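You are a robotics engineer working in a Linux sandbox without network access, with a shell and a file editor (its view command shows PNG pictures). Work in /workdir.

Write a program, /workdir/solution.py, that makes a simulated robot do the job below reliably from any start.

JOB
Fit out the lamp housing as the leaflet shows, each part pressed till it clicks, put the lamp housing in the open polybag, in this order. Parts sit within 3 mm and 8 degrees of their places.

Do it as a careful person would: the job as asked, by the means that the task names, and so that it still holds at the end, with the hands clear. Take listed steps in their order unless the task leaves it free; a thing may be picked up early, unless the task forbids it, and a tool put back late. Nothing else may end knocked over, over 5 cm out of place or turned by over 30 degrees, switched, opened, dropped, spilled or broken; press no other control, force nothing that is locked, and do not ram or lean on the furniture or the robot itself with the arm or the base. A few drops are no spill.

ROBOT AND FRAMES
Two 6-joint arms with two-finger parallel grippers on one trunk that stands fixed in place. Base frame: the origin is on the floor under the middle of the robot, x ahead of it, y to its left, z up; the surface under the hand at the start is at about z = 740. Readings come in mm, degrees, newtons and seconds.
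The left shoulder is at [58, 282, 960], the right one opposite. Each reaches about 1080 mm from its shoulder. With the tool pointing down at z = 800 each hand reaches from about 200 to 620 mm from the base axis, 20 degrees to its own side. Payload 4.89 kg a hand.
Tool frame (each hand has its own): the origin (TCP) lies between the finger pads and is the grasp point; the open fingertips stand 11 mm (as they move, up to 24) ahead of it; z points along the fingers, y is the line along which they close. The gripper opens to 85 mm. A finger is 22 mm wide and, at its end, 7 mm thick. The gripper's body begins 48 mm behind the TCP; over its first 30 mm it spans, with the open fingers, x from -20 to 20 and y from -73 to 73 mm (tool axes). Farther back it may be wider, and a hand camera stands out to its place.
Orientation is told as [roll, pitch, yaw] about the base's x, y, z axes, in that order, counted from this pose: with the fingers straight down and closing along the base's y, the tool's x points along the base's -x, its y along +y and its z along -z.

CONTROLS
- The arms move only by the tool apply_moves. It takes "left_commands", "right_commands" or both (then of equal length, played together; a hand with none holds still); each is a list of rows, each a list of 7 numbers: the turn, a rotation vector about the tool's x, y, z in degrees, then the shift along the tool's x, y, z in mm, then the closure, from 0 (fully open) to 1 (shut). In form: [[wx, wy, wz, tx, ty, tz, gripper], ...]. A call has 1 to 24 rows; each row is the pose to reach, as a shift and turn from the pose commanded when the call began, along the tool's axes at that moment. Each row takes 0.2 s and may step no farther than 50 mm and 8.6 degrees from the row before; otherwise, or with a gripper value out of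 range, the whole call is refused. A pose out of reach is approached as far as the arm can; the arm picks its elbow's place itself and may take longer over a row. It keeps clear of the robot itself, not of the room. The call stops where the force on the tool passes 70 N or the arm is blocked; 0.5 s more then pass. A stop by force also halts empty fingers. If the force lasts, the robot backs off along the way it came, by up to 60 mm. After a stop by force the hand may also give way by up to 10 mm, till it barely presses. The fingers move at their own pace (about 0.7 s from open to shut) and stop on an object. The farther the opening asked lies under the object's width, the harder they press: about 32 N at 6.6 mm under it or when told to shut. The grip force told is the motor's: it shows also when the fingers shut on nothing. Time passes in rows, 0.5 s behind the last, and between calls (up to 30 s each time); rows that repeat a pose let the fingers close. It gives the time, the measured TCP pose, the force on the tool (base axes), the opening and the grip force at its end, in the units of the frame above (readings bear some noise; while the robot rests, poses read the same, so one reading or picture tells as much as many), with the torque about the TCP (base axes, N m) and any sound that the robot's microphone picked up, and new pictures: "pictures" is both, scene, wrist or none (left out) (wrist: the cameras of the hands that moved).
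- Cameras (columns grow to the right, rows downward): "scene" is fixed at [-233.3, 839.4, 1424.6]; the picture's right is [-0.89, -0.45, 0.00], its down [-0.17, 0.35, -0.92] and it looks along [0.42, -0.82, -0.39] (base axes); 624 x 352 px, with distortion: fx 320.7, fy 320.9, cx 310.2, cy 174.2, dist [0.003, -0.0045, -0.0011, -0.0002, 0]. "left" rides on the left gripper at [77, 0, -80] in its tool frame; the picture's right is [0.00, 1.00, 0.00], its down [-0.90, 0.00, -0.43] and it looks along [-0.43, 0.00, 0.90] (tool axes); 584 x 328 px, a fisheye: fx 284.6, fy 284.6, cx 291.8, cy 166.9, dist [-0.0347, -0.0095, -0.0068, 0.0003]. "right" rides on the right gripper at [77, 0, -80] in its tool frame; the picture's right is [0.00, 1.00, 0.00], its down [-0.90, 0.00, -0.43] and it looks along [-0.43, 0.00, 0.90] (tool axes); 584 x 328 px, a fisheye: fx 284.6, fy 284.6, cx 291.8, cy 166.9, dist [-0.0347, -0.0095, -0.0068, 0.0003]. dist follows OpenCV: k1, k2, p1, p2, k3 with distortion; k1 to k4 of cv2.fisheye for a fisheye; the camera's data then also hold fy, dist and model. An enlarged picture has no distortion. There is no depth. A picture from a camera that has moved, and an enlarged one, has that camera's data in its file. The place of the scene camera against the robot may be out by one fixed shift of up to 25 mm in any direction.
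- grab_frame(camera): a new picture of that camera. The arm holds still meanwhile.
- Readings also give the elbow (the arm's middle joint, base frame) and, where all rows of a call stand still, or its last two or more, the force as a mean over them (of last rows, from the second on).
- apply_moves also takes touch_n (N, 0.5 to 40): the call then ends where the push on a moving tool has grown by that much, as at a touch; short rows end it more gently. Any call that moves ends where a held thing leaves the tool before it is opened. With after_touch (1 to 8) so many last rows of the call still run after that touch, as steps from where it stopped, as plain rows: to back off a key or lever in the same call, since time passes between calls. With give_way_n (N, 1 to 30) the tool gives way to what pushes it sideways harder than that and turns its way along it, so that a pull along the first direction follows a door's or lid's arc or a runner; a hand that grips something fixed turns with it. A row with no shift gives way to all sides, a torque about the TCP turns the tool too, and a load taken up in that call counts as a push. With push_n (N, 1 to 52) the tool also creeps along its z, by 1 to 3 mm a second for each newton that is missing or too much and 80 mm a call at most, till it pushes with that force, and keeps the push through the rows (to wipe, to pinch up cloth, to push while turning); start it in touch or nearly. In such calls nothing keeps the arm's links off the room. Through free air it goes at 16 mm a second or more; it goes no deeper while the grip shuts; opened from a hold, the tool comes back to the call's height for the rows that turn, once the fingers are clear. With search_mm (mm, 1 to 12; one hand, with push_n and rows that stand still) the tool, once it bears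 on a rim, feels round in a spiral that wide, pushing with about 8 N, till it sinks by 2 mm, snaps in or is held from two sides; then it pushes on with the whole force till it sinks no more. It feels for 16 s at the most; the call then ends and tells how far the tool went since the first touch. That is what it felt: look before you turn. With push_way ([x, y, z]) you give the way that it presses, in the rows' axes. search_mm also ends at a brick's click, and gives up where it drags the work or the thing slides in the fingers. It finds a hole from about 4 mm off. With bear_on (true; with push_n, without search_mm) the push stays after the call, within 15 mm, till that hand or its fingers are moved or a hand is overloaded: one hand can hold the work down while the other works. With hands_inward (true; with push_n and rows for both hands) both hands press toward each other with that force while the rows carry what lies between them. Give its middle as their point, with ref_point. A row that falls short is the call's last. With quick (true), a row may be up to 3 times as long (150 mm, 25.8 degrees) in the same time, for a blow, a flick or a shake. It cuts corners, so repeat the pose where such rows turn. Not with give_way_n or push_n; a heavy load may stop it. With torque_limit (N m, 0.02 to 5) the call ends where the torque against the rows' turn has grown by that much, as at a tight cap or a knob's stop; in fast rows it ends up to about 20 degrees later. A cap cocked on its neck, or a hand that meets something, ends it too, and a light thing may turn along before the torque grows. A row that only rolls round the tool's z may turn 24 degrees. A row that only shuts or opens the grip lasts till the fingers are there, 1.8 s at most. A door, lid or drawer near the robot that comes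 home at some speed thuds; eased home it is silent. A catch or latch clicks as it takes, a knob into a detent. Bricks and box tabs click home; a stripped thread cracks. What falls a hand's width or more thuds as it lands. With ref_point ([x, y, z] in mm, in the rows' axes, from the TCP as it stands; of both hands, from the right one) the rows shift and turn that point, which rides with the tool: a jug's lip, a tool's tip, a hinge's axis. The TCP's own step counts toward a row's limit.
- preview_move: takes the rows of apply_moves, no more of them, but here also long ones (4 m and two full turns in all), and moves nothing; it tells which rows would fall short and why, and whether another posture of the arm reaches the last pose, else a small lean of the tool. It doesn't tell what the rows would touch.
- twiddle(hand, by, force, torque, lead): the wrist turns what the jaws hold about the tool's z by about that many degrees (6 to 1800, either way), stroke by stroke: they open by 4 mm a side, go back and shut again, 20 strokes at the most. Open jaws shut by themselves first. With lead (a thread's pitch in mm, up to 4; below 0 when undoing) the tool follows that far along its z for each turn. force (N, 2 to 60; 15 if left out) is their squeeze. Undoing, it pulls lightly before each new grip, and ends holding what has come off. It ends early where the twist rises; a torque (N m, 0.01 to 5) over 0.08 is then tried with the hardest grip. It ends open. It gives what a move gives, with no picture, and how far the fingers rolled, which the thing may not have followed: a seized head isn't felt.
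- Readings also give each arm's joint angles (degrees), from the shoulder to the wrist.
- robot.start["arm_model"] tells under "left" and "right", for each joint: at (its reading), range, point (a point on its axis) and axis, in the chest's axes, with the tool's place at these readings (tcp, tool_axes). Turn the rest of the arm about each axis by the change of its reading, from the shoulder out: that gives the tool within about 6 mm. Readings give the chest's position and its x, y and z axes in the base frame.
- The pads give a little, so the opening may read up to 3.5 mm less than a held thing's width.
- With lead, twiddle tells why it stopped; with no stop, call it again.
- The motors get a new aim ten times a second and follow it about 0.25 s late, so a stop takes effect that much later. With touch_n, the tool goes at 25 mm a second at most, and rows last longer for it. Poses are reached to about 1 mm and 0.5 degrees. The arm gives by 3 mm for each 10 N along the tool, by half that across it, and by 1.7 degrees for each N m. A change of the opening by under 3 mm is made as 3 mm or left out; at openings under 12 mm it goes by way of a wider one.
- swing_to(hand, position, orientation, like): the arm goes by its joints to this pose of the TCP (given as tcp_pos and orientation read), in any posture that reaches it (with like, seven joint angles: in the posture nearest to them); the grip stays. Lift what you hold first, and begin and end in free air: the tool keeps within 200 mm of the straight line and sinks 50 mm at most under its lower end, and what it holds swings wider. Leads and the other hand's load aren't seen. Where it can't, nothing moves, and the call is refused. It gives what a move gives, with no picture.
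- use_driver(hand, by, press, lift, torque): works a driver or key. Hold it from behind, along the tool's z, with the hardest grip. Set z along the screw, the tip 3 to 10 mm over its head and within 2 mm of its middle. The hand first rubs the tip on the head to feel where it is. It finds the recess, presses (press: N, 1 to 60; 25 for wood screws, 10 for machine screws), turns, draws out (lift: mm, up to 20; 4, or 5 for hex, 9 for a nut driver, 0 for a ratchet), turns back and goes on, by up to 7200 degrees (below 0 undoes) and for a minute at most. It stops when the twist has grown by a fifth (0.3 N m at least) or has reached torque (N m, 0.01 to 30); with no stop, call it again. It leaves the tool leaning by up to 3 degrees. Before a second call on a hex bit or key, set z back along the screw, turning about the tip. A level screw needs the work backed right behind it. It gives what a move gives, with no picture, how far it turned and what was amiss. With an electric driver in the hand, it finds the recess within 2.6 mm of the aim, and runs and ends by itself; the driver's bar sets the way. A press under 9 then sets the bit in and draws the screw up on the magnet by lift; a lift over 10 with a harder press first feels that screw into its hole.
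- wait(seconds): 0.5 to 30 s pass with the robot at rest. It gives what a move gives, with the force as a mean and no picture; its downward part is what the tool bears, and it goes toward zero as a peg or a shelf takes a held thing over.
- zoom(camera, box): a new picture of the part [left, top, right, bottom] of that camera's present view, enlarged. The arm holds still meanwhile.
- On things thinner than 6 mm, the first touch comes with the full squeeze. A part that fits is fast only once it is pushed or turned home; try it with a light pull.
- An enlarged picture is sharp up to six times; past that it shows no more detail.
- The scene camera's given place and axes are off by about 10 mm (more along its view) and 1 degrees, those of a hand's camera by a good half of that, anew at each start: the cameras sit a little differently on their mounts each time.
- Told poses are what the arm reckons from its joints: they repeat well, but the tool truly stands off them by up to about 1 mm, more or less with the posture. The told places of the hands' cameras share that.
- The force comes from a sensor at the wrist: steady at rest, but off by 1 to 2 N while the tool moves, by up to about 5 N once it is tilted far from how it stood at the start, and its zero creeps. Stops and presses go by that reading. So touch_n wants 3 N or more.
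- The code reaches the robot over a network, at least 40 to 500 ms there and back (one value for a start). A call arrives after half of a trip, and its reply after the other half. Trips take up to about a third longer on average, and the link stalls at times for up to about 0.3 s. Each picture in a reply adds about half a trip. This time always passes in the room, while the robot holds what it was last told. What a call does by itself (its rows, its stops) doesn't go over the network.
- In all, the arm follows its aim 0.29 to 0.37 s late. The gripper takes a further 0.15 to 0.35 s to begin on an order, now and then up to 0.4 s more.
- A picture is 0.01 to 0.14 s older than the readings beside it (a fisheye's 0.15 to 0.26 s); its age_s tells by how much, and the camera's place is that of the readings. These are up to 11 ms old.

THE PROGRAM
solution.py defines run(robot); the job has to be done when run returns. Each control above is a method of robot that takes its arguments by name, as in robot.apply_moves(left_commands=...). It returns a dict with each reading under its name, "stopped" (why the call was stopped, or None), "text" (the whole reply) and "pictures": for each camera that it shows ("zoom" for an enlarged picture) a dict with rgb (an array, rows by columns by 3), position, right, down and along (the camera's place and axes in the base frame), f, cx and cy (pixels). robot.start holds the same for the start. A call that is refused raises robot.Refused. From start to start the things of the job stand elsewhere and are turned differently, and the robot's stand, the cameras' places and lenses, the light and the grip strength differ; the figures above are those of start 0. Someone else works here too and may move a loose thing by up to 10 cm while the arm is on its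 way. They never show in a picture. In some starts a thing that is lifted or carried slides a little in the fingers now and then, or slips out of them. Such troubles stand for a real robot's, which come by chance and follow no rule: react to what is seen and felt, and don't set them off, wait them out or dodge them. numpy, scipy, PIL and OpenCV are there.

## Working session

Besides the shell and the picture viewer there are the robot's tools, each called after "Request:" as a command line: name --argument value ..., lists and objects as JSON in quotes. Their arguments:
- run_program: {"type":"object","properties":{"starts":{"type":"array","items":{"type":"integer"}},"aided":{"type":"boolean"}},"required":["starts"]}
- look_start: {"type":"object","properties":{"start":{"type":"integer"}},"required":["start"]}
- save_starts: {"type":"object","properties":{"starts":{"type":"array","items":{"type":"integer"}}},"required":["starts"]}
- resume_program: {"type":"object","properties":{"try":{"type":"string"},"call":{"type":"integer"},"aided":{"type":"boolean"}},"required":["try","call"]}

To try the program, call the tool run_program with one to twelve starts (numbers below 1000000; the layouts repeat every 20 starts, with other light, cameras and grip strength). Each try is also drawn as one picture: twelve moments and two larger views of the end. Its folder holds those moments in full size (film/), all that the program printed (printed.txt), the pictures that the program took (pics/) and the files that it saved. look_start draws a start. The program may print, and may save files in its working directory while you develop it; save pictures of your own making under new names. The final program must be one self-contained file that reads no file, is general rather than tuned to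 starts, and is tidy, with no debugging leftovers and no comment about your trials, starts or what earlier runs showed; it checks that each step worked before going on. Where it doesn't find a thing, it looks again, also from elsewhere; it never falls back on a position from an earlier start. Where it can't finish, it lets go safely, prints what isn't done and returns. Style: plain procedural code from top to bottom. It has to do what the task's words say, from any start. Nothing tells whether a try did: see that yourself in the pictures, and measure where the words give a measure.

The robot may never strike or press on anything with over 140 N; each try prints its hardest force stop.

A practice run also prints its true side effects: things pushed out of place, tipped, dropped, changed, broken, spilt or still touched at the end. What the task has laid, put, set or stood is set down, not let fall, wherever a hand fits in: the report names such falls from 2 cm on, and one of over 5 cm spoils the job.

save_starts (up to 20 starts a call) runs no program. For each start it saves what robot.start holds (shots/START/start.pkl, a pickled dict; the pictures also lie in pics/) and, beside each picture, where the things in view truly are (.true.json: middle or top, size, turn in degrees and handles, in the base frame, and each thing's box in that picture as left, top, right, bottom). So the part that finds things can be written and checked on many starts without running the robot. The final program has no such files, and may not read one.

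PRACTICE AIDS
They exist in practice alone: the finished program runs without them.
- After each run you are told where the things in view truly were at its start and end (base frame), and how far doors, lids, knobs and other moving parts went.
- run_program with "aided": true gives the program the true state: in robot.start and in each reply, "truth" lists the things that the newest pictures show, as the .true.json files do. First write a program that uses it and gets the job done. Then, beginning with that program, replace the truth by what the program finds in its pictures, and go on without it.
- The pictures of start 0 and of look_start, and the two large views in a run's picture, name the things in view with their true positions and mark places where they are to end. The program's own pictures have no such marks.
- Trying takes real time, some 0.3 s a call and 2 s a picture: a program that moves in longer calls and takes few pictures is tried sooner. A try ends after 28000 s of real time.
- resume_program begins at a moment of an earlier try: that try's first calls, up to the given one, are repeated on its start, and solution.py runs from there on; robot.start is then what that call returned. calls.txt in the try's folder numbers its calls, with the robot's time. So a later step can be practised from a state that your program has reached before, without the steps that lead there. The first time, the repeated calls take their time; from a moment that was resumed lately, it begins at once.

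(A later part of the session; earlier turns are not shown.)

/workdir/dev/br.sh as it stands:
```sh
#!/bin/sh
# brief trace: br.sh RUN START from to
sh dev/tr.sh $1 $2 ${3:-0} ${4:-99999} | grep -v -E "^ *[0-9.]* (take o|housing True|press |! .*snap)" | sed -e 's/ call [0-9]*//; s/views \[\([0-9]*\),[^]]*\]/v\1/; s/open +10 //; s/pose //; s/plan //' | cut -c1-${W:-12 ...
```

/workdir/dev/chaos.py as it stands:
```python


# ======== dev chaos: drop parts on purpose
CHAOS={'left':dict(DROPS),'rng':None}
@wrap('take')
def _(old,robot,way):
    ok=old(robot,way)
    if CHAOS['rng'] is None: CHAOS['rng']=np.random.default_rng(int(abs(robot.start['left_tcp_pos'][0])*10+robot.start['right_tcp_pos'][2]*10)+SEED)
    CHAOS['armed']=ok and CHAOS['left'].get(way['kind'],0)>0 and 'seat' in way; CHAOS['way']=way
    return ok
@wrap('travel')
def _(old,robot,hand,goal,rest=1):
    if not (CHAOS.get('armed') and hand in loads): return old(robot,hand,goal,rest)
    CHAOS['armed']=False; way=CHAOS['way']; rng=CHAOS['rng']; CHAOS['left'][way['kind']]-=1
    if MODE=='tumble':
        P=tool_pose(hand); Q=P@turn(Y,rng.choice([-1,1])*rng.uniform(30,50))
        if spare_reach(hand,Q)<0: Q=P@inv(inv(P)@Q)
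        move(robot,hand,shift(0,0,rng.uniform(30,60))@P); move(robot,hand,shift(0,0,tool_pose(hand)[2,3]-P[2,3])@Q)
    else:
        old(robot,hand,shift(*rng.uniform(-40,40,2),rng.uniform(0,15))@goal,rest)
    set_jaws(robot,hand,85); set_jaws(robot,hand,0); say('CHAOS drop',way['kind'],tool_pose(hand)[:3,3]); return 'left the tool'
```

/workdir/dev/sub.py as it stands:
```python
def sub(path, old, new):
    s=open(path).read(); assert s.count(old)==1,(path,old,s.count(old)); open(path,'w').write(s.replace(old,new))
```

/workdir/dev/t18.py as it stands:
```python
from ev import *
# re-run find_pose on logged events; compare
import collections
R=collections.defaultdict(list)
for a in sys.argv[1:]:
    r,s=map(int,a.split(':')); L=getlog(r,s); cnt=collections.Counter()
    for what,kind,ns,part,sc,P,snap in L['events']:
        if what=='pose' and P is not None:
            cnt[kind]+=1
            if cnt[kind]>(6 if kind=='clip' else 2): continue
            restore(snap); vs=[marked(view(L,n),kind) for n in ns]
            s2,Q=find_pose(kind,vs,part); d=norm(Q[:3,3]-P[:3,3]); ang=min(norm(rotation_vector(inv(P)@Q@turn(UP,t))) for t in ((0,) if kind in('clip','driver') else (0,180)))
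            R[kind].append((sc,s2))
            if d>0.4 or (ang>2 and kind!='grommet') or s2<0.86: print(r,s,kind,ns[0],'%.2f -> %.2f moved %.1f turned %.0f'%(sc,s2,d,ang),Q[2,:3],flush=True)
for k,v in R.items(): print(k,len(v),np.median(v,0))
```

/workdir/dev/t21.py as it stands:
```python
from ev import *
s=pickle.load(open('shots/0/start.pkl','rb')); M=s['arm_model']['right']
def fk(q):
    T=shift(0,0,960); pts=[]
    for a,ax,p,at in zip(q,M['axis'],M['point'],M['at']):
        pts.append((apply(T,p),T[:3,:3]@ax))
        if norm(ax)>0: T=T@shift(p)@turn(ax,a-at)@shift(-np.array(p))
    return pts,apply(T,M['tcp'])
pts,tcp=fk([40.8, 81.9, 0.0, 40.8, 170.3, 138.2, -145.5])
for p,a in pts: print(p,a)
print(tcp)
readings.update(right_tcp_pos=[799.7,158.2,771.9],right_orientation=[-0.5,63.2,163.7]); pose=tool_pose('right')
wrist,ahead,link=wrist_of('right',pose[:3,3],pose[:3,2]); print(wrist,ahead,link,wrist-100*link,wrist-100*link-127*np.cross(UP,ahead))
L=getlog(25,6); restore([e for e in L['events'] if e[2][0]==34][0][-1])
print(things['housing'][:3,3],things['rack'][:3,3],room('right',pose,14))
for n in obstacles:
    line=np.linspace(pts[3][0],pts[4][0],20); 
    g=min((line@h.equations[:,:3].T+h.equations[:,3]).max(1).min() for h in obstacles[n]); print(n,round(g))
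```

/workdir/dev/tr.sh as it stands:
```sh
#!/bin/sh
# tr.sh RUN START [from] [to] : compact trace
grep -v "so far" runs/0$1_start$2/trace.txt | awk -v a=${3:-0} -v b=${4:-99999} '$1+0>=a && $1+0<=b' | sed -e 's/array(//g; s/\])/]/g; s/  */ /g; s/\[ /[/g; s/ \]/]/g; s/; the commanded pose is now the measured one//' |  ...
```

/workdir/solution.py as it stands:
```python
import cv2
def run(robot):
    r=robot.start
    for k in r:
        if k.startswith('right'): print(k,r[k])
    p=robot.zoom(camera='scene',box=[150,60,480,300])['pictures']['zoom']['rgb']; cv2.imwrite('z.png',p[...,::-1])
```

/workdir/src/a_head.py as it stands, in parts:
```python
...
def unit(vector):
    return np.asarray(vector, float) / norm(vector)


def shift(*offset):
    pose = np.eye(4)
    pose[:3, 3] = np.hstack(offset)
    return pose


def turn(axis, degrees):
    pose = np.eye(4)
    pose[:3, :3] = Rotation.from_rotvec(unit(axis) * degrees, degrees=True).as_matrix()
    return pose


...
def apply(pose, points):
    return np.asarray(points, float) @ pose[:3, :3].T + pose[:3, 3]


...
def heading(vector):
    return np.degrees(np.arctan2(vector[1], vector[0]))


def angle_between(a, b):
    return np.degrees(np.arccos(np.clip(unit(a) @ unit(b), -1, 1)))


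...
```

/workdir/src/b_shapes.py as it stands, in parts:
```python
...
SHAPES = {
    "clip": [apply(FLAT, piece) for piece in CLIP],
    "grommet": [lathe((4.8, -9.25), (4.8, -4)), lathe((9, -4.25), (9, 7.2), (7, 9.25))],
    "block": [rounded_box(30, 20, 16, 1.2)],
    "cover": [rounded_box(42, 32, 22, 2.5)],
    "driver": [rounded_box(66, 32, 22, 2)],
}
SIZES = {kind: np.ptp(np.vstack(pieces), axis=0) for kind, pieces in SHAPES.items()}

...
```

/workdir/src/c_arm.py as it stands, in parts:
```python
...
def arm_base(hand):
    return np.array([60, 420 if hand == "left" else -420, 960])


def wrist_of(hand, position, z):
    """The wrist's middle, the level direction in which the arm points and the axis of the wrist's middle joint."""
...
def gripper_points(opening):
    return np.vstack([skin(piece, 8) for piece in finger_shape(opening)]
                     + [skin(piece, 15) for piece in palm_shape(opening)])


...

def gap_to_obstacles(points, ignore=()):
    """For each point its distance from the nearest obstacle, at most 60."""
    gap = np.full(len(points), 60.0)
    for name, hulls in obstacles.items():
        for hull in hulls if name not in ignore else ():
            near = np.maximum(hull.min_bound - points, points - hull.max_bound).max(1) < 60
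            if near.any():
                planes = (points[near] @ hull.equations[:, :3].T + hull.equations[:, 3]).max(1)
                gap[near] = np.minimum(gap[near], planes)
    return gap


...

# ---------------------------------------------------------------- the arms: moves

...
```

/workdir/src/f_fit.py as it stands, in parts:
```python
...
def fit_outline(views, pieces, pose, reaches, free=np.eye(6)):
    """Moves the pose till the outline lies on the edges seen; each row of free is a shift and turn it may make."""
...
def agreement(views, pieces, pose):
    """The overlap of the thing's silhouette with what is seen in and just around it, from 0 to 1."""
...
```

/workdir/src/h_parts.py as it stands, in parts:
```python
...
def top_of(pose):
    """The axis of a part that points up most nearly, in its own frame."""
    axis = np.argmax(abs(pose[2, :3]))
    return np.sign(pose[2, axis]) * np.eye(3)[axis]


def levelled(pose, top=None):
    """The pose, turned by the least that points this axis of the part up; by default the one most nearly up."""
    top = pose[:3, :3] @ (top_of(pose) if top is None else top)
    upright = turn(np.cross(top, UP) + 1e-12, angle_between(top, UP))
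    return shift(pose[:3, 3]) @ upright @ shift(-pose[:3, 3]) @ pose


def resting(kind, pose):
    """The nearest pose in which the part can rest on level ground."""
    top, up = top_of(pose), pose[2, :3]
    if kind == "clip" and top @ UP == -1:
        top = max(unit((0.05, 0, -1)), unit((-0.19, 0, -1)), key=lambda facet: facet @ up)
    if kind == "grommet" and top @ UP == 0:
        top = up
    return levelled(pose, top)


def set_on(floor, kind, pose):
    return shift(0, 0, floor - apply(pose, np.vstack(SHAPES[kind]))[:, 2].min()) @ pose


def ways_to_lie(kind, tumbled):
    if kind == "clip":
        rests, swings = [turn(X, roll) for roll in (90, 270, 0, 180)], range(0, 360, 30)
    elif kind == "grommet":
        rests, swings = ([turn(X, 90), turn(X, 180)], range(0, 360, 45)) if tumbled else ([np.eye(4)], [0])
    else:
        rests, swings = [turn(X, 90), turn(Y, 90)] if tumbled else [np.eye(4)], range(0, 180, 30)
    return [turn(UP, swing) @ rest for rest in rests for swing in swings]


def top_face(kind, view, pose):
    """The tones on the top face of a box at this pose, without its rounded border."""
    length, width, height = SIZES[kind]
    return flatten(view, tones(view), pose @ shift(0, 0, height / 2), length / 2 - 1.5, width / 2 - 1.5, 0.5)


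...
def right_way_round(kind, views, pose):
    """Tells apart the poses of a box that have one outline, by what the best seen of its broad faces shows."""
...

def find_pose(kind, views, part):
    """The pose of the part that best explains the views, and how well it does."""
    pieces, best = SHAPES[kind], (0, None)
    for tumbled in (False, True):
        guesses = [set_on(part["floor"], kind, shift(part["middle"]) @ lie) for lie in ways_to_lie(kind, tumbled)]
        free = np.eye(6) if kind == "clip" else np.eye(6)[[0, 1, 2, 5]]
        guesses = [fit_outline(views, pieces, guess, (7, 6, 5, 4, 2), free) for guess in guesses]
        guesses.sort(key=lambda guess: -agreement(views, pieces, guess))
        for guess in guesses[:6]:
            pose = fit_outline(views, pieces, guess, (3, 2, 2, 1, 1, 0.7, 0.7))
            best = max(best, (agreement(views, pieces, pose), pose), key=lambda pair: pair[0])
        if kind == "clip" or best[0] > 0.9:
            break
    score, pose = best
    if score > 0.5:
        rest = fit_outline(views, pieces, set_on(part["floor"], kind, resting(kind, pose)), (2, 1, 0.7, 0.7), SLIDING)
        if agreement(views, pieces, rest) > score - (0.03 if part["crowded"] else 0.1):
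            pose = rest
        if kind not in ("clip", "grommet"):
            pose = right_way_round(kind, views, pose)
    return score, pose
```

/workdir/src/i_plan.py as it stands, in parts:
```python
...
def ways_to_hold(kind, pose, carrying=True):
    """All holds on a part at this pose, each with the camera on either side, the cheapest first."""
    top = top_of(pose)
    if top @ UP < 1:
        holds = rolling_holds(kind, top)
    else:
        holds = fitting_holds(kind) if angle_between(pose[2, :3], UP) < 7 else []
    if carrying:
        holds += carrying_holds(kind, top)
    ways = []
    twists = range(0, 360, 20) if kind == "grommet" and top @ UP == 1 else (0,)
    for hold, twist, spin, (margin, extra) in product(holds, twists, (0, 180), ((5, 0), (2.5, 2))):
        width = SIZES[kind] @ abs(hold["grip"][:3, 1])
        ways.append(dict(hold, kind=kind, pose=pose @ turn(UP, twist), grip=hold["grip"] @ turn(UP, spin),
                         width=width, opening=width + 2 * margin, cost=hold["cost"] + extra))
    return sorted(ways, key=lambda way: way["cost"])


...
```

```bash
cd /workdir && python3 - <<'EOF'
import sys; sys.path.insert(0,'dev')
from sub import sub
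s=open('src/c_arm.py').read()
i,j=s.index('def gap_to_obstacles'),s.index('# ---------------------------------------------------------------- the arms: moves')
s=s[:i]+'''def gap_to_obstacles(points, ignore=(), most=40):
    """For each point its distance from the nearest obstacle, or a little less."""
    gap = np.full(len(points), float(most))
    for name, hulls in obstacles.items():
        for hull in hulls if name not in ignore else ():
            boxed = np.maximum(hull.min_bound - points, points - hull.max_bound).max(1)
            near = boxed < gap
            if near.any():
                planes = (points[near] @ hull.equations[:, :3].T + hull.equations[:, 3]).max(1)
                gap[near] = np.minimum(gap[near], np.maximum(planes, boxed[near]))
    return gap


def arm_balls(hand, pose):
    """The middles and radii of balls that hold the wrist and the forearm."""
    wrist, ahead, link = wrist_of(hand, pose[:3, 3], pose[:3, 2])
    joint = wrist - 100 * link
    end = joint + np.sign(arm_base(hand)[1]) * 127 * np.cross(UP, ahead)
    span = end - arm_base(hand)
    bend = np.arccos(np.clip((span @ span + 392 ** 2 - 425 ** 2) / (2 * 392 * norm(span)), -1, 1))
    slope = bend - np.arctan2(span[2], span @ ahead)
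    forearm = end + np.outer((70, 140, 210, 280), np.sin(slope) * UP - np.cos(slope) * ahead)
    return np.vstack([wrist, joint, end, forearm]), np.array([64, 64, 74, 54, 54, 54, 58])


def room(hand, pose, opening, ignore=()):
    """The least gap between the obstacles and the arm with its load; 4 mm less behind the fingers."""
    points = np.vstack([gripper_points(round(opening)), loads.get(hand, np.zeros(3))])
    middles, radii = arm_balls(hand, pose)
    return min((gap_to_obstacles(apply(pose, points), ignore) - 4 * (points[:, 2] < -14)).min(),
               (gap_to_obstacles(middles, most=110) - radii).min())


'''+s[j:]
open('src/c_arm.py','w').write(s)

s=open('src/h_parts.py').read()
i,j=s.index('def resting'),s.index('def set_on')
s=s[:i]+'''def resting(kind, pose):
    """The nearest pose in which the part can rest on level ground."""
    tops = [top_of(pose)]
    if kind == "clip" and tops[0] @ UP == -1:
        tops = [unit((0.05, 0, -1)), unit((-0.19, 0, -1))]
    if kind == "grommet":
        tops = [apply(turn(Y, tilt), UP) for tilt in GROMMET_TILTS]
    return levelled(pose, max(tops, key=lambda top: top @ pose[2, :3]))


'''+s[j:]
i=s.index('def find_pose')
s=s[:i]+'''def settled_fit(kind, views, part, guess):
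    """The exact fit near the guess as (merit, agreement, pose); one that rests on the floor has more merit."""
    pieces = SHAPES[kind]
    loose = fit_outline(views, pieces, guess, (3, 2, 2, 1, 1, 0.7, 0.7))
    if kind == "grommet":
        loose = loose @ turn(UP, heading(loose[2, :3]))
    rest = fit_outline(views, pieces, set_on(part["floor"], kind, resting(kind, loose)), (2, 1, 0.7, 0.7), SLIDING)
    sunk = (set_on(TABLE, kind, loose) - loose)[2, 3] > 2
    fits = [(0.03 if part["crowded"] else 0.1, rest)] + [(0, loose)] * (not sunk)
    scores = [agreement(views, pieces, pose) for _, pose in fits]
    return max(((score + bonus, score, pose) for score, (bonus, pose) in zip(scores, fits)), key=lambda fit: fit[0])


def find_pose(kind, views, part):
    """The pose of the part that best explains the views, and how well it does."""
    pieces, free = SHAPES[kind], np.eye(6) if kind == "clip" else SLIDING
    guesses = [set_on(part["floor"], kind, shift(part["middle"]) @ lie) for lie in ways_to_lie(kind)]
    guesses = [fit_outline(views, pieces, guess, (7, 6, 5, 4, 2), free) for guess in guesses]
    guesses.sort(key=lambda guess: -agreement(views, pieces, guess))
    _, score, pose = max((settled_fit(kind, views, part, guess) for guess in guesses[:6]), key=lambda fit: fit[0])
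    return score, pose if kind in ("clip", "grommet") else right_way_round(kind, views, pose)


'''
i,j=s.index('def ways_to_lie'),s.index('def top_face')
s=s[:i]+'''def ways_to_lie(kind):
    if kind == "clip":
        return [turn(UP, swing) @ turn(X, roll) for roll in (90, 270, 0, 180) for swing in range(0, 360, 30)]
    if kind == "grommet":
        return [turn(UP, swing) @ turn(Y, -tilt) for tilt in GROMMET_TILTS
                for swing in (range(0, 360, 40) if tilt % 180 else (0,))]
    return [turn(UP, swing) @ rest for rest in (np.eye(4), turn(X, 90), turn(Y, 90)) for swing in range(0, 180, 30)]


'''+s[j:]
open('src/h_parts.py','w').write(s)
sub('src/b_shapes.py','''SIZES = {''','''GROMMET_TILTS = (0, 50, 90, 180)  # it rests on its stem, on stem and head, on its side or on its head
SIZES = {''')
sub('src/i_plan.py','''    twists = range(0, 360, 20) if kind == "grommet" and top @ UP == 1 else (0,)''','''    twists = range(0, 360, 20) if kind == "grommet" and top @ UP else (0,)''')
EOF
python3 - <<'EOF'
import re
s=open('/workdir/dev/t18.py').read()
s=s.replace("if cnt[kind]>(6 if kind=='clip' else 2): continue","if cnt[kind]>(5 if kind=='clip' else 3): continue").replace("s2,Q=find_pose","t=time.time(); s2,Q=find_pose").replace("R[kind].append((sc,s2))","R[kind].append((sc,s2,time.time()-t))").replace("(ang>2 and kind!='grommet')","(ang>2 if kind!='grommet' else angle_between(P[:3,2],Q[:3,2])>2)")
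open('/workdir/dev/t18.py','w').write(s)
EOF
python3 dev/t21.py | grep -A0 "^\[711"; (python3 dev/t18.py 25:2 25:5 25:6 25:0 24:50 > /tmp/a.txt &  python3 dev/t18.py 25:1 25:7 24:57 24:54 24:58 > /tmp/b.txt; wait); cat /tmp/a.txt /tmp/b.txt
```

```text
[711.68 -50.26 809.8 ] [609.22 190.05 740.  ] -36.49172105538446
25 2 grommet 57 0.95 -> 0.92 moved 4.2 turned 179 [ 0. -0. -1.]
25 2 grommet 63 0.96 -> 0.94 moved 4.3 turned 178 [-0. -0. -1.]
25 5 clip 29 0.81 -> 0.81 moved 0.0 turned 0 [ 0.28 -0.    0.96]
25 5 grommet 59 0.91 -> 0.87 moved 4.3 turned 173 [ 0. -0. -1.]
25 5 grommet 64 0.96 -> 0.92 moved 4.6 turned 178 [ 0. -0. -1.]
25 6 grommet 61 0.90 -> 0.90 moved 0.8 turned 86 [ 0.77 -0.    0.64]
25 6 grommet 67 0.92 -> 0.91 moved 0.6 turned 78 [ 0.77 -0.    0.64]
25 0 clip 29 0.86 -> 0.86 moved 0.0 turned 0 [-0.26 -0.02  0.97]
25 0 clip 40 0.86 -> 0.86 moved 0.0 turned 0 [ 0.05  0.   -1.  ]
25 0 grommet 57 0.87 -> 0.88 moved 0.9 turned 98 [ 0.77 -0.    0.64]
25 0 grommet 61 0.92 -> 0.91 moved 3.1 turned 88 [ 0.77 -0.    0.64]
24 50 clip 19 0.88 -> 0.84 moved 0.0 turned 0 [-0.  1.  0.]
24 50 clip 30 0.84 -> 0.86 moved 0.0 turned 1 [ 0.24 -0.11  0.97]
clip 24 [0.9  0.89 1.66]
grommet 13 [0.94 0.92 0.59]
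block 4 [0.94 0.94 0.52]
cover 4 [0.97 0.97 0.63]
driver 3 [0.99 0.99 0.5 ]
25 1 clip 43 0.55 -> 0.52 moved 15.9 turned 167 [-1. -0.  0.]
25 1 grommet 73 0.87 -> 0.87 moved 0.5 turned 87 [ 1. -0.  0.]
25 1 grommet 78 0.92 -> 0.91 moved 0.1 turned 87 [ 1. -0.  0.]
25 7 clip 34 0.88 -> 0.82 moved 0.0 turned 0 [-0.19 -0.   -0.98]
25 7 grommet 75 0.93 -> 0.93 moved 0.1 turned 84 [ 1.  0. -0.]
24 57 grommet 66 0.49 -> 0.88 moved 4.8 turned 119 [-0.  0.  1.]
24 54 clip 19 0.29 -> 0.20 moved 12.4 turned 37 [-0.  1.  0.]
24 54 clip 39 0.87 -> 0.85 moved 0.1 turned 0 [-0.19  0.   -0.98]
24 58 clip 30 0.88 -> 0.86 moved 0.1 turned 0 [-0.19 -0.   -0.98]
clip 24 [0.91 0.89 1.65]
grommet 11 [0.93 0.93 0.56]
block 7 [0.95 0.94 0.5 ]
cover 9 [0.98 0.97 0.48]
driver 8 [0.99 0.99 0.49]
```

```bash
cd /workdir && for s in 0 1 7; do echo == $s; sh dev/br.sh 25 $s 400 | grep -v -E "SEAT FAILED|thud" | sed 's/\(-\?[0-9]*\)\.,/\1,/g' | awk '{printf "%s |", $0} /CHAOS/{print ""}' | cut -c1-1500; echo; done
```

```text
== 0
 [-0.3 -0. 0.3] 3N | 448.1 grommet left 0.95 ([842.8, 173.4, 749.3], [0, 0, 100.], 8) v52 | 448.1 left cost 0.0 close x tilt 0 SEAT 0 | 473.9 CHAOS drop grommet [842.6 173.8 870.9] |
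 499.2 grommet right 0.87 ([843.3, 157.4, 749.3], [0, 0, 100.], 7) v57 | 499.2 left cost 2.0 close x tilt 0 SEAT 0 | 520.4 grommet left 0.92 ([846. , 157.3, 746.7], [21, -33, 92.], 6) v61 | 520.4 left cost 14.3 close y tilt 2 roll 0 to [697. 255.] next left | [0.3 -0.3 -1.7]  | 565.4 grommet left 0.93 ([693.5, 264. , 749.2], [7, 100, 6.], 173) v66 | 565.4 left cost 4.1 close x tilt 39 roll 85 to [697. 180.] next left | [0.1 -0.4 0.3]  | 616.8 grommet left 0.95 ([698.7, 180.3, 749.3], [-0, 0, 100.], 9) v71 | 616.8 left cost 0.0 close x tilt 0 SEAT 0 | [-0.1 -0.2 1.6] 5N | 678.2 block left 0.95 ([537.8, 100.6, 748.], [0, 0, 100.], 17) v77 | 678.2 left cost 0.0 close x tilt 0 SEAT 0 | 702.8 CHAOS drop block [537.9 101. 873.4] |
 725.3 block right 0.94 ([568.8, 25.7, 750.], [-0, -100, -0.], -140) v82 | 725.3 right cost 13.2 close z tilt 0 roll 0 to [697. 180.] next left | [-0.3 -0.1 0.1]  | 773.5 block left 0.94 ([697.4, 179.9, 750.], [0, 100, -0.], 70) v87 | 773.5 left cost 4.1 close x tilt 42 roll 85 to [697. 405.] next left | [0.6 -0.3 0.1]  | 819.2 block left 0.95 ([697.5, 404.8, 748.], [0, 0, 100.], 70) v92 | 819.2 left cost 0.1 close x tilt 0 SEAT 0 | [0.9 0.1 1.3] 6N | 892.2 cover left 0.98 ([749.2, 327.9, 751.], [0, 0, 100.], -1) v98 | 892.2 left cost 0.0 close x tilt 0 SEAT 0 | 920.1 CHAOS drop cover [748.4 328.8 871.1] |
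 968.2 cover left 0.97 ([754.9, 407.5, 751.], [-0, -0, -100.], -12) v108 | 968.2 left cost 4.1 close x tilt 42 roll 85 to [722. 305.] next left | [-0.1 0.6 0.5]  |1012.8 cover left 0.96 ([721.4, 304.9, 756.], [-0, -100, 0.], -11) v113 |1012.8 left cost 4.1 close x tilt 42 roll 85 to [697. 180.] next left | [-0.1 0.3 0.7]  |1060.2 cover left 0.98 ([697.1, 180.6, 751.], [-0, 0, 100.], 50) v118 |1060.2 left cost 0.1 close x tilt 0 SEAT 0 | [-0. 0.1 1.2] 6N |1139.3 driver left 0.99 ([784.6, 206. , 751.], [-0, 0, 100.], -82) v124 |1139.3 left cost 0.0 close x tilt 0 SEAT 0 |1162.2 CHAOS drop driver [784. 205.9 853.9] |
1232.4 driver left 0.99 ([834.4, 208.3, 751.], [-0, -0, 100.], -52) v139 |1232.4 left cost 0.1 close x tilt 0 SEAT 0 | [-0.2 -0.4 1.3] 6N | [0.1 -0.1 -1.]  |1324.8 END cpu 76 calls 648 |

== 1
 436.5 NO VIEWPOINT ('right', [834. , -99.9, 747.], 220, 0, 56, True) | 463.2 clip left 0.94 ([589.9, 71.1, 743.3], [-19, 0, -98.], -47) v57 | 463.2 left cost 4.0 close y tilt 50 roll 108 to [747. 80.] next right | [0.2 0.4 -0.3]  | 525.8 clip right 0.93 ([734.9, 84.2, 744.1], [0, 0, 100.], -18) v62 | 525.8 right cost 0.0 close y tilt 24 SEAT 1 | [0.2 0. 0.9] 5N | 605.1 grommet right 0.93 ([867.4, -59. , 749.3], [0, 0, 100.], 4) v68 | 605.1 right cost 0.0 close x tilt 0 SEAT 0 | 632.6 CHAOS drop grommet [867.2 -58.2 850.] |
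 657.6 grommet left 0.87 ([863.2, -59.4, 749.5], [-5, 100, -7.], 175) v73 | 657.6 left cost 5.5 close x tilt 46 roll 85 to [772. 80.] next left | [0.3 -0. 2.9]  | 716.2 grommet left 0.92 ([765.2, 84.7, 749.1], [-6, 100, 4.], 58) v78 | 716.2 left cost 13.4 close z tilt 4 roll 0 to [772. 155.] next left | [-0.5 -0.2 -0.4]  | 770.1 grommet left 0.92 ([773.9, 154.7, 749.1], [-8, 100, 4.], 148) v83 | 770.1 left cost 4.1 close x tilt 40 roll 85 to [772. 80.] next left | [-0.2 0. 1.]  | 825.8 grommet left 0.95 ([772.5, 81.5, 749.3], [-0, 0, 100.], -4) v88 | 825.8 left cost 0.0 close x tilt 0 SEAT 0 | [0.3 -0. 1.2] 5N | 901.7 block left 0.94 ([833.1, 241. , 748.], [0, 0, 100.], 48) v94 | 901.7 left cost 0.0 close x tilt 0 SEAT 0 | 930.4 CHAOS drop block [833.2 240.2 872.2] |
 981.7 NO VIEWPOINT ('right', [834.5, -98.8, 747.], 220, 0, 56, True) |1008.1 block left 0.95 ([839.8, 237.4, 748.], [-0, 0, 100.], 51) v109 |1008.1 left cost 0.1 close x tilt 0 SEAT 0 | [-0. -0. 1.4] 6N |1093.4 cover left 0.98 ([871.4, 53.2, 751.], [0, -0, 100.], 59) v115 |1093.4 left cost 0.3 close x tilt 0 SEAT 0 |1121.9 CHAOS drop cover [871.2 53.4 871.4] |
1147.9 cover right 0.98 ([948.7, 5.4, 751.], [-0, -0, -100.], 31) v120 |1147.9 left cost 6.1 close x tilt 42 roll 85 to [772. 80.] next right |1169.5 cover left 0.97 ([948.9, 6.3, 751.], [0, -0, -100.], 30) v124 |1169.5 left cost 4.1 close x tilt 42 roll 85 to [772. 130.] next left | [-0.1 0.4 2.1]  |1229.1 cover left 0.97 ([773.8, 133. , 756.], [-0, 100, 0.], -29) v129 |1229.1 left cost 4.1 close x tilt 42 roll 85 to [822. 55.] next left | [0.1 -0.1 -0.1]  |1285.5 cover left 0.98 ([822.3, 56.1, 751.], [-0, -0, 100.], -179) v134 |1285.5 left cost 0.1 close x tilt 0 SEAT 0 | [0.1 0.1 1.3] 6N |1372.1 driver left 0.99 ([938.7, 137.6, 751.], [0, -0, 100.],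 124) v140 |1372.1 left cost 13.3 close y tilt 25 roll 0 to [772. 105.] next right | [0.3 -0.4 0.2]  |1440.4 driver right 0.99 ([772.4, 104.3, 751.], [0, -0, 100.], -176) v145 |1440.4 right cost 0.0 close x tilt 0 SEAT 0 |1473.1 CHAOS drop driver [772.3 103.6 856.7] |
1502.9 driver left 0.99 ([744.2, 197.9, 751.], [-0, -0, -100.], -13) v150 |1502.9 left cost 4.1 close x tilt 42 roll 85 to [772. 105.] next left | [-0.2 -0.3 1.1]  |1559.4 driver left 0.98 ([772.6, 106.2, 756.], [-0, 100, 0.], -43) v155 |1559.4 left cost 4.1 close x tilt 42 roll 85 to [647. -20.] next right | [0.2 0.3 0.3]  |1622.1 driver right 0.99 ([646.5, -20.6, 751.], [-0, -0, 100.], 17) v160 |1622.1 right cost 0.9 close x tilt 0 SEAT 0 | [0.2 -0.3 1.4] 6N | [0.9 -0.2 -1.4]  |1728.2 END cpu 86 calls 717 |

== 7
 [0.6 -0.4 0.5] 4N | 451.6 clip left 0.92 ([676.8, 434.9, 746.9], [-0, 100, -0.], -55) v59 | 451.6 left cost 4.0 close x tilt 0 roll 50 to [697. 229.] next left | [0.3 -0.5 0.3]  | 494.7 clip left 0.90 ([700. , 229. , 744.1], [-0, -0, 100.], -54) v64 | 494.7 left cost 0.0 close y tilt 23 SEAT 1 | [-0.2 -0.3 -0.2] 8N | 559.8 grommet left 0.95 ([768.9, 236.5, 749.3], [-0, 0, 100.], 0) v70 | 559.8 left cost 0.0 close x tilt 0 SEAT 0 | 585.6 CHAOS drop grommet [769.2 236.7 866.2] |
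 603.5 grommet left 0.93 ([782.4, 265.5, 749.1], [11, 99, 4.], -20) v75 | 603.5 left cost 4.1 close x tilt 40 roll 85 to [722. 229.] next left | [-0.1 -0.4 -0.8]  | 649.5 grommet left 0.95 ([721.9, 229.1, 749.3], [0, 0, 100.], -1) v80 | 649.5 left cost 0.0 close x tilt 0 SEAT 0 | [0.2 -0.3 1.1] 5N | 707.3 block left 0.95 ([583.8, 33.8, 748.], [0, 0, 100.], 1) v86 | 707.3 left cost 12.7 close y tilt 0 roll 0 to [722. 229.] next left | 723.7 TAKE FAILED o 30.0 grip N 0.1 missed [0. 0. 0.] | 735.8 block left 0.95 ([553. , -60.7, 748.], [0, 0, 100.], 5) v91 | 735.8 left cost 0.1 close x tilt 0 SEAT 0 | 759.7 CHAOS drop block [553.1 -59.9 872.7] |
 785.3 block right 0.93 ([550.6, -36. , 750.], [-0, -100, 0.], 2) v96 | 785.3 right cost 4.2 close x tilt 42 roll 85 to [722. 229.] next left | [0.1 0.6 0.2]  | 837.0 block left 0.96 ([720.1, 229.6, 748.], [0, -0, 100.], 93) v101 | 837.0 left cost 0.5 close x tilt 0 SEAT 0 | [0.3 -0.3 1.2] 6N | 894.2 cover left 0.98 ([747.6, 371.7, 751.], [0, -0, 100.], 93) v107 | 894.2 left cost 0.0 close x tilt 0 SEAT 0 | 918.0 CHAOS drop cover [747.1 371.9 870.4] |
 941.8 cover right 0.98 ([652.5, 365.5, 756.1], [1, -30, -95.], 97) v112 | 941.8 left cost 6.5 close x tilt 24 roll 85 to [697. 254.] next left | 960.9 cover left 0.97 ([652.8, 366.9, 757.], [-1, -35, -94.], 96) v116 | 960.9 left cost 4.5 close x tilt 21 roll 85 to [697. 254.] next left | [-0.2 -0.2 0.7]  |1001.9 cover left 0.97 ([698.4, 254.1, 756.], [0, -100, -0.], 94) v121 |1001.9 left cost 4.5 close x tilt 42 roll 85 to [772. 204.] next left | [0.3 -0.5 -0.4]  |1045.5 cover left 0.98 ([772.2, 203.7, 751.], [-0, 0, 100.], -26) v126 |1045.5 left cost 0.1 close x tilt 0 SEAT 0 | [0. -0.5 1.4] 7N |1117.9 driver left 0.99 ([836.8, 91.9, 751.], [0, 0, 100.], 91) v132 |1117.9 left cost 0.0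 close x tilt 0 SEAT 0 |1140.1 CHAOS drop driver [837. 92. 864.8] |
1163.8 driver right 0.99 ([889.2, 81.4, 751.], [-0, -0, -100.], 68) v137 |1163.8 right cost 14.1 close y tilt 25 roll 0 to [722. 229.] next left | [0.3 -0.5 0.2]  |1214.6 driver left 0.99 ([722.1, 229.8, 751.], [0, 0, -100.], 68) v142 |1214.6 left cost 4.1 close x tilt 42 roll 85 to [697. 379.] next left | [0. 0.2 -0.1]  |1262.2 driver left 0.99 ([698.3, 378.8, 756.], [0, -100, -0.], 68) v147 |1262.2 left cost 4.1 close x tilt 42 roll 85 to [722. 254.] next left | [0.3 -0.5 0.2]  |1315.3 driver left 0.99 ([721.3, 253. , 751.], [0, -0, 100.], 128) v152 |1315.3 left cost 0.1 close x tilt 0 SEAT 0 | [0.2 -0.1 1.3] 4N | [0.3 -0. -1.3]  |1417.6 END cpu 93 calls 714 |
```

```bash
cd /workdir && wc -l src/*.py && cat build.sh && cat src/a_head.py src/b_shapes.py src/c_arm.py
```

```text
   93 src/a_head.py
   48 src/b_shapes.py
  207 src/c_arm.py
  102 src/d_see.py
  117 src/e_housing.py
  112 src/f_fit.py
  114 src/g_bench.py
   88 src/h_parts.py
  160 src/i_plan.py
  138 src/j_search.py
  114 src/k_hands.py
   93 src/l_job.py
 1386 total
#!/bin/sh
# sh build.sh -> traced dev build; sh build.sh final -> clean; sh build.sh chaos 'MODE="tumble";SEED=0;DROPS={...}'
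cd /workdir
if [ "$1" = final ]; then cat src/[a-z]_*.py > solution.py; else cat src/[a-z]_*.py dev/trace.py > solution.py; fi
if [ "$1" = chaos ]; then echo "$2" >> solution.py; cat dev/chaos.py >> solution.py; fi
python3 -m py_compile solution.py && wc -l solution.py
"""Fits out the lamp housing as the leaflet shows, then sets it down in the open polybag.

Lengths are in mm and angles in degrees. A pose is a 4 x 4 matrix, in the base frame unless said otherwise.
"""
from functools import lru_cache
from itertools import product

import cv2
import numpy as np
from numpy.linalg import inv, norm
from scipy.optimize import least_squares
from scipy.spatial import ConvexHull
from scipy.spatial.transform import Rotation

X, Y, UP = np.eye(3)
TABLE = 740.0
HANDS = ("left", "right")

readings = {}   # the newest readings of the robot
jaws = {}       # hand: the opening last asked for
loads = {}      # hand: the corners of the part that it holds, in the tool's frame
cameras = {}    # hand: the data of its camera
things = {}     # name: pose of what has been found
bench = {}      # the map of the bench top
obstacles = {}  # name: the convex pieces of a body to keep clear of
clicks = []     # True for each part heard to snap in, False for each heard to pop out again


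# ---------------------------------------------------------------- geometry

def unit(vector):
    return np.asarray(vector, float) / norm(vector)


def shift(*offset):
    pose = np.eye(4)
    pose[:3, 3] = np.hstack(offset)
    return pose


def turn(axis, degrees):
    pose = np.eye(4)
    pose[:3, :3] = Rotation.from_rotvec(unit(axis) * degrees, degrees=True).as_matrix()
    return pose


def frame(origin, y, z):
    pose = shift(origin)
    pose[:3, :3] = np.c_[np.cross(y, z), y, z]
    return pose


def apply(pose, points):
    return np.asarray(points, float) @ pose[:3, :3].T + pose[:3, 3]


def rotation_vector(pose):
    return Rotation.from_matrix(pose[:3, :3]).as_rotvec(degrees=True)


def heading(vector):
    return np.degrees(np.arctan2(vector[1], vector[0]))


def angle_between(a, b):
    return np.degrees(np.arccos(np.clip(unit(a) @ unit(b), -1, 1)))


def box(xs, ys, zs):
    return np.array(list(product(xs, ys, zs)), float)


def prism(profile, *ys):
    return np.array([(x, y, z) for x, z in profile for y in ys], float)


def circle(radius, corners=24):
    angles = np.arange(corners) * 2 * np.pi / corners
    return radius * np.c_[np.cos(angles), np.sin(angles)]


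def lathe(*rings):
    """A round body from (radius, height) pairs."""
    return np.array([(x, y, z) for radius, z in rings for x, y in circle(radius)])


def rounded_box(length, width, height, radius):
    """A box about its middle, with rounded edges."""
    bulge = [radius * unit(way) for way in product((0, 1), repeat=3) if any(way)]
    corner = np.array([length, width, height]) / 2 - radius + bulge
    return np.vstack([corner * signs for signs in product((-1, 1), repeat=3)])


# ---------------------------------------------------------------- shapes of the things, as lists of convex pieces

# The clip is drawn as fitted: origin between its lugs, x outward. FLAT lays it lugs down about its middle.
FLAT = shift(-16.1, 0, -0.4) @ turn(Y, -48.5)
CLIP_SIDES = [(circle(3.35, 10), 5.1), ([(1, 3), (2.9, 3), (14.5, -11.3), (10.7, -14), (3.05, -1.6)], 5.6),
              ([(14.5, -11.3), (19.15, -22.8), (16.75, -24.2), (10.7, -14)], 5.6)]
CLIP_BLADE = [[(3.05, -1.6), (4.4, -0.7), (12, -13.2), (10.7, -14)],
              [(10.7, -14), (12, -13.2), (18.55, -23.15), (19.85, -25.5), (19.55, -27.7), (16.75, -24.2)],
              [(19.85, -25.5), (23.05, -27.1), (21.55, -28.25), (19.55, -27.7)]]
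CLIP = ([prism(profile, side * inner, side * 6.9) for side in (-1, 1) for profile, inner in CLIP_SIDES]
        + [prism(profile, -6.9, 6.9) for profile in CLIP_BLADE])

# Each part has its origin in its middle and z up as it stands ready to be taken.
SHAPES = {
    "clip": [apply(FLAT, piece) for piece in CLIP],
    "grommet": [lathe((4.8, -9.25), (4.8, -4)), lathe((9, -4.25), (9, 7.2), (7, 9.25))],
    "block": [rounded_box(30, 20, 16, 1.2)],
    "cover": [rounded_box(42, 32, 22, 2.5)],
    "driver": [rounded_box(66, 32, 22, 2)],
}
GROMMET_TILTS = (0, 50, 90, 180)  # it rests on its stem, on stem and head, on its side or on its head
SIZES = {kind: np.ptp(np.vstack(pieces), axis=0) for kind, pieces in SHAPES.items()}

# The housing's frame has its origin on the axis, level with the screw heads, and the lifting tab toward -y.
HOUSING_HEIGHT = 69.8
SCREWS = box((-13.5, 13.5), (-66.8, 66.8), (0,))
BOSSES = box((-33,), (-34, 34), (0,))
HOUSING = [lathe((86, -40), (86, -35)), lathe((76, -35), (73, 0.5)), box((-50, 50), (-42, 34), (0, 24.5))]
SEATS = {
    "clip": [turn(UP, side) @ shift(66.8, 0, -3.8) @ inv(FLAT) for side in (90, -90)],
    "grommet": [shift(0, 0, 3) @ turn(UP, 90)],
    "block": [shift(-34, 0, 8.2) @ turn(UP, 90)],
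    "cover": [shift(-34, 0, 11.2) @ turn(UP, 90)],
    "driver": [shift(33, 0, 11.2) @ turn(UP, -90)],
}
TAB_GRIP = shift(0, -40, 29.4) @ turn(Y, 180)
NEST = [box((-53, 53), (-92, 92), (-70, -40)), box((-12, 12), (-114, 114), (-70, -65))]

# The leaflet's frame has its origin in the middle of its front edge, with x toward the back.
LEAFLET = [np.vstack([box((0, 193), (-210, 210), (0,)), box((96,), (-210, 210), (265,))])]
BAG = [box((-115, 115), (-115, 115), (0, 110))]
BOARD = [box((-32, 32), (-75, 75), (0, 7.8))]
STEEL_TABS = [box((-9, 14), (side * 75, side * 97), (0, 2)) for side in (-1, 1)]
RACK = (BOARD + STEEL_TABS + [lathe((5, 0), (5, 5)) + (2.5, y, 0) for y in (-87, 87)]
        + [box(xs, (y - 5, y + 5), (0, top)) for xs, top in (((7, 22), 34), ((-20, -15.5), 10)) for y in (-50, 0)]
        + [lathe((8, 0), (8, 17)) + (3, 50, 0)])


# ---------------------------------------------------------------- the arms: reach and room

def tool_pose(hand):
    pose = shift(readings[hand + "_tcp_pos"])
    pose[:3, :3] = Rotation.from_euler("xyz", readings[hand + "_orientation"], degrees=True).as_matrix()
    return pose @ turn(Y, 180)


def arm_base(hand):
    return np.array([60, 420 if hand == "left" else -420, 960])


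def wrist_of(hand, position, z):
    """The wrist's middle, the level direction in which the arm points and the axis of the wrist's middle joint."""
    wrist = position - 242 * z
    span = wrist - arm_base(hand)
    aim = np.radians(heading(span)) + np.sign(arm_base(hand)[1]) * np.arcsin(min(1, 134 / norm(span[:2])))
    ahead = np.array([np.cos(aim), np.sin(aim), 0])
    return wrist, ahead, unit(np.cross(z, np.cross(UP, ahead)))


def spin_of(hand, pose):
    """The last joint's angle; at 0 the camera is on the robot's side of the tool."""
    link = wrist_of(hand, pose[:3, 3], pose[:3, 2])[2]
    return np.degrees(np.arctan2(link @ pose[:3, 1], -link @ pose[:3, 0]))


def spare_reach(hand, pose):
    """How far the arm is from being stretched out at this pose; below 0 if it cannot take the pose."""
    wrist, ahead, link = wrist_of(hand, pose[:3, 3], pose[:3, 2])
    span = wrist - 100 * link - arm_base(hand)
    if abs(spin_of(hand, pose)) > 163 or span @ ahead < 200 or pose[2, 2] > -0.25:
        return -1
    return 808 - np.hypot(span @ ahead, span[2])


def tip_depth(opening):
    """How far the fingertips stand ahead of the TCP."""
    return np.interp(opening, [16, 28.5, 40.6, 55.4, 70.6, 85], [24.2, 23.6, 22.3, 20, 16.2, 10.8])


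def finger_shape(opening):
    tip, half = tip_depth(opening), opening / 2
    blocks = [(11, 0, 7, 0, 37.5), (7.5, 7, 13.5, 6, 40), (15, 0, 30, 38, 56)]
    return [box((-x, x), (side * (half + y0), side * (half + y1)), (tip - z0, tip - z1))
            for side in (-1, 1) for x, y0, y1, z0, z1 in blocks]


def palm_shape(opening):
    half = max(62, opening / 2 + 32)
    return [box((-20, 20), (-half, half), (-32, -80)), box((-38, 38), (-42, 42), (-80, -190)),
            box((38, 99), (-22, 22), (-76, -115)), box((-51, -28), (-22, 22), (-80, -120))]


def skin(corners, spacing):
    """Points on the surface of a box."""
    low, high = corners.min(0), corners.max(0)
    points = box(*[np.linspace(a, b, int((b - a) / spacing) + 2) for a, b in zip(low, high)])
    return points[((points == low) | (points == high)).any(1)]


@lru_cache(None)
def gripper_points(opening):
    return np.vstack([skin(piece, 8) for piece in finger_shape(opening)]
                     + [skin(piece, 15) for piece in palm_shape(opening)])


def add_obstacle(name, pieces, pose):
    obstacles[name] = [ConvexHull(apply(pose, piece)) for piece in pieces]


def gap_to_obstacles(points, ignore=(), most=40):
    """For each point its distance from the nearest obstacle, or a little less."""
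    gap = np.full(len(points), float(most))
    for name, hulls in obstacles.items():
        for hull in hulls if name not in ignore else ():
            boxed = np.maximum(hull.min_bound - points, points - hull.max_bound).max(1)
            near = boxed < gap
            if near.any():
                planes = (points[near] @ hull.equations[:, :3].T + hull.equations[:, 3]).max(1)
                gap[near] = np.minimum(gap[near], np.maximum(planes, boxed[near]))
    return gap


def arm_balls(hand, pose):
    """The middles and radii of balls that hold the wrist and the forearm."""
    wrist, ahead, link = wrist_of(hand, pose[:3, 3], pose[:3, 2])
    joint = wrist - 100 * link
    end = joint + np.sign(arm_base(hand)[1]) * 127 * np.cross(UP, ahead)
    span = end - arm_base(hand)
    bend = np.arccos(np.clip((span @ span + 392 ** 2 - 425 ** 2) / (2 * 392 * norm(span)), -1, 1))
    slope = bend - np.arctan2(span[2], span @ ahead)
    forearm = end + np.outer((70, 140, 210, 280), np.sin(slope) * UP - np.cos(slope) * ahead)
    return np.vstack([wrist, joint, end, forearm]), np.array([64, 64, 74, 54, 54, 54, 58])


def room(hand, pose, opening, ignore=()):
    """The least gap between the obstacles and the arm with its load; 4 mm less behind the fingers."""
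    points = np.vstack([gripper_points(round(opening)), loads.get(hand, np.zeros(3))])
    middles, radii = arm_balls(hand, pose)
    return min((gap_to_obstacles(apply(pose, points), ignore) - 4 * (points[:, 2] < -14)).min(),
               (gap_to_obstacles(middles, most=110) - radii).min())


# ---------------------------------------------------------------- the arms: moves

def play(robot, hand, steps, **options):
    """One call of apply_moves; the steps are poses in the frame of the tool."""
    closure = float(np.clip(1 - jaws[hand] / 85, 0, 1))
    rows = [[*map(float, rotation_vector(step)), *map(float, step[:3, 3]), closure] for step in steps]
    reply = robot.apply_moves(**{hand + "_commands": rows}, **options)
    readings.update(reply)
    clicks.extend(sound == "snap" for sound in ("snap", "pop") if sound in reply["text"])
    return reply


def way_between(hand, start, goal, stride):
    """Poses along the straight line, with the wrist turning the way that its joint allows."""
    spins = spin_of(hand, start), spin_of(hand, goal)
    count = int(max(norm(goal[:3, 3] - start[:3, 3]) / stride, norm(rotation_vector(inv(start) @ goal)) / 7)) + 1
    while True:
        way = [start]
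        for share in np.arange(1, count + 1) / count:
            blend = (1 - share) * start + share * goal
            position, z = blend[:3, 3], unit(blend[:3, 2])
            x = -apply(turn(z, spins[0] + share * (spins[1] - spins[0])), wrist_of(hand, position, z)[2])
            way.append(frame(position, np.cross(z, x), z))
        if max(norm(rotation_vector(inv(a) @ b)) for a, b in zip(way, way[1:])) < 8:
            return way
        count += 1 + count // 6


def move(robot, hand, *goals, stride=45, rest=1, **options):
    """Goes through the goals in straight lines. Returns why the robot stopped short, or None."""
    way = [tool_pose(hand)]
    for goal in goals:
        if len(way) == 1 or not np.allclose(goal, way[-1]):
            way += way_between(hand, way[-1], goal, stride)[1:]
    way += [way[-1]] * rest
    for first in range(0, len(way) - 1, 24):
        reply = play(robot, hand, [inv(way[first]) @ pose for pose in way[first + 1:first + 25]], **options)
        if reply["stopped"]:
            return reply["stopped"]
    return None


def set_jaws(robot, hand, opening):
    jaws[hand] = opening
    play(robot, hand, [np.eye(4)] * 2)


def raised(pose, height):
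    """The pose, lifted so that the TCP is at least this high over the table."""
    return shift(0, 0, max(0, TABLE + height - pose[2, 3])) @ pose


def travel(robot, hand, goal, rest=1):
    """Goes to the goal by the lowest route that has room; with a load, slowly and only over the bench."""
    start, opening = tool_pose(hand), readings[hand + "_opening"]
    best = (-np.inf, None)
    for height, back in product((0, 80, 115, 150, 200, 270), (0, 60, 150)):
        route = [shift(-back, 0, 0) @ raised(pose, height) for pose in (start, goal)] + [goal]
        way = [pose for a, b in zip([start] + route, route) for pose in way_between(hand, a, b, 25)[1:]]
        slack = np.inf
        for pose in way:
            away = min(norm(pose[:3, 3] - end[:3, 3]) for end in (start, goal))
            slack = min(slack, room(hand, pose, opening) - min(20, away / 3))
            if spare_reach(hand, pose) < -5:
                slack = min(slack, -50)
            if hand in loads and inland(pose[:3, 3]) < min(100, away):
                slack = min(slack, -5)
            if slack <= best[0]:
                break
        if slack > best[0]:
            best = (slack, route)
        if slack > 0:
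            break
    return move(robot, hand, *best[1], stride=25 if hand in loads else 45, rest=rest)


def park(robot, hand):
    place = shift(400, 1.1 * arm_base(hand)[1], TABLE + 400) @ turn(Y, 180)
    if norm(tool_pose(hand)[:3, 3] - place[:3, 3]) > 10:
        travel(robot, hand, place, rest=0)


def go_to(robot, hand, goal):
    """Travels to the goal with the other arm out of the way."""
    park(robot, "right" if hand == "left" else "left")
    return travel(robot, hand, goal, rest=2)


def lower(robot, hand, goal, *heights):
    """Sinks to these heights over the goal, correcting the aim at each, until something is touched."""
    for height in heights:
        stopped = move(robot, hand, shift(0, 0, height) @ goal, stride=2.5, touch_n=3.5)
        if stopped:
            return stopped
    return None


def rise(robot, hand, height):
    return move(robot, hand, shift(0, 0, height) @ tool_pose(hand), stride=12)


def height_over(hand, goal):
    return tool_pose(hand)[2, 3] - goal[2, 3]
```

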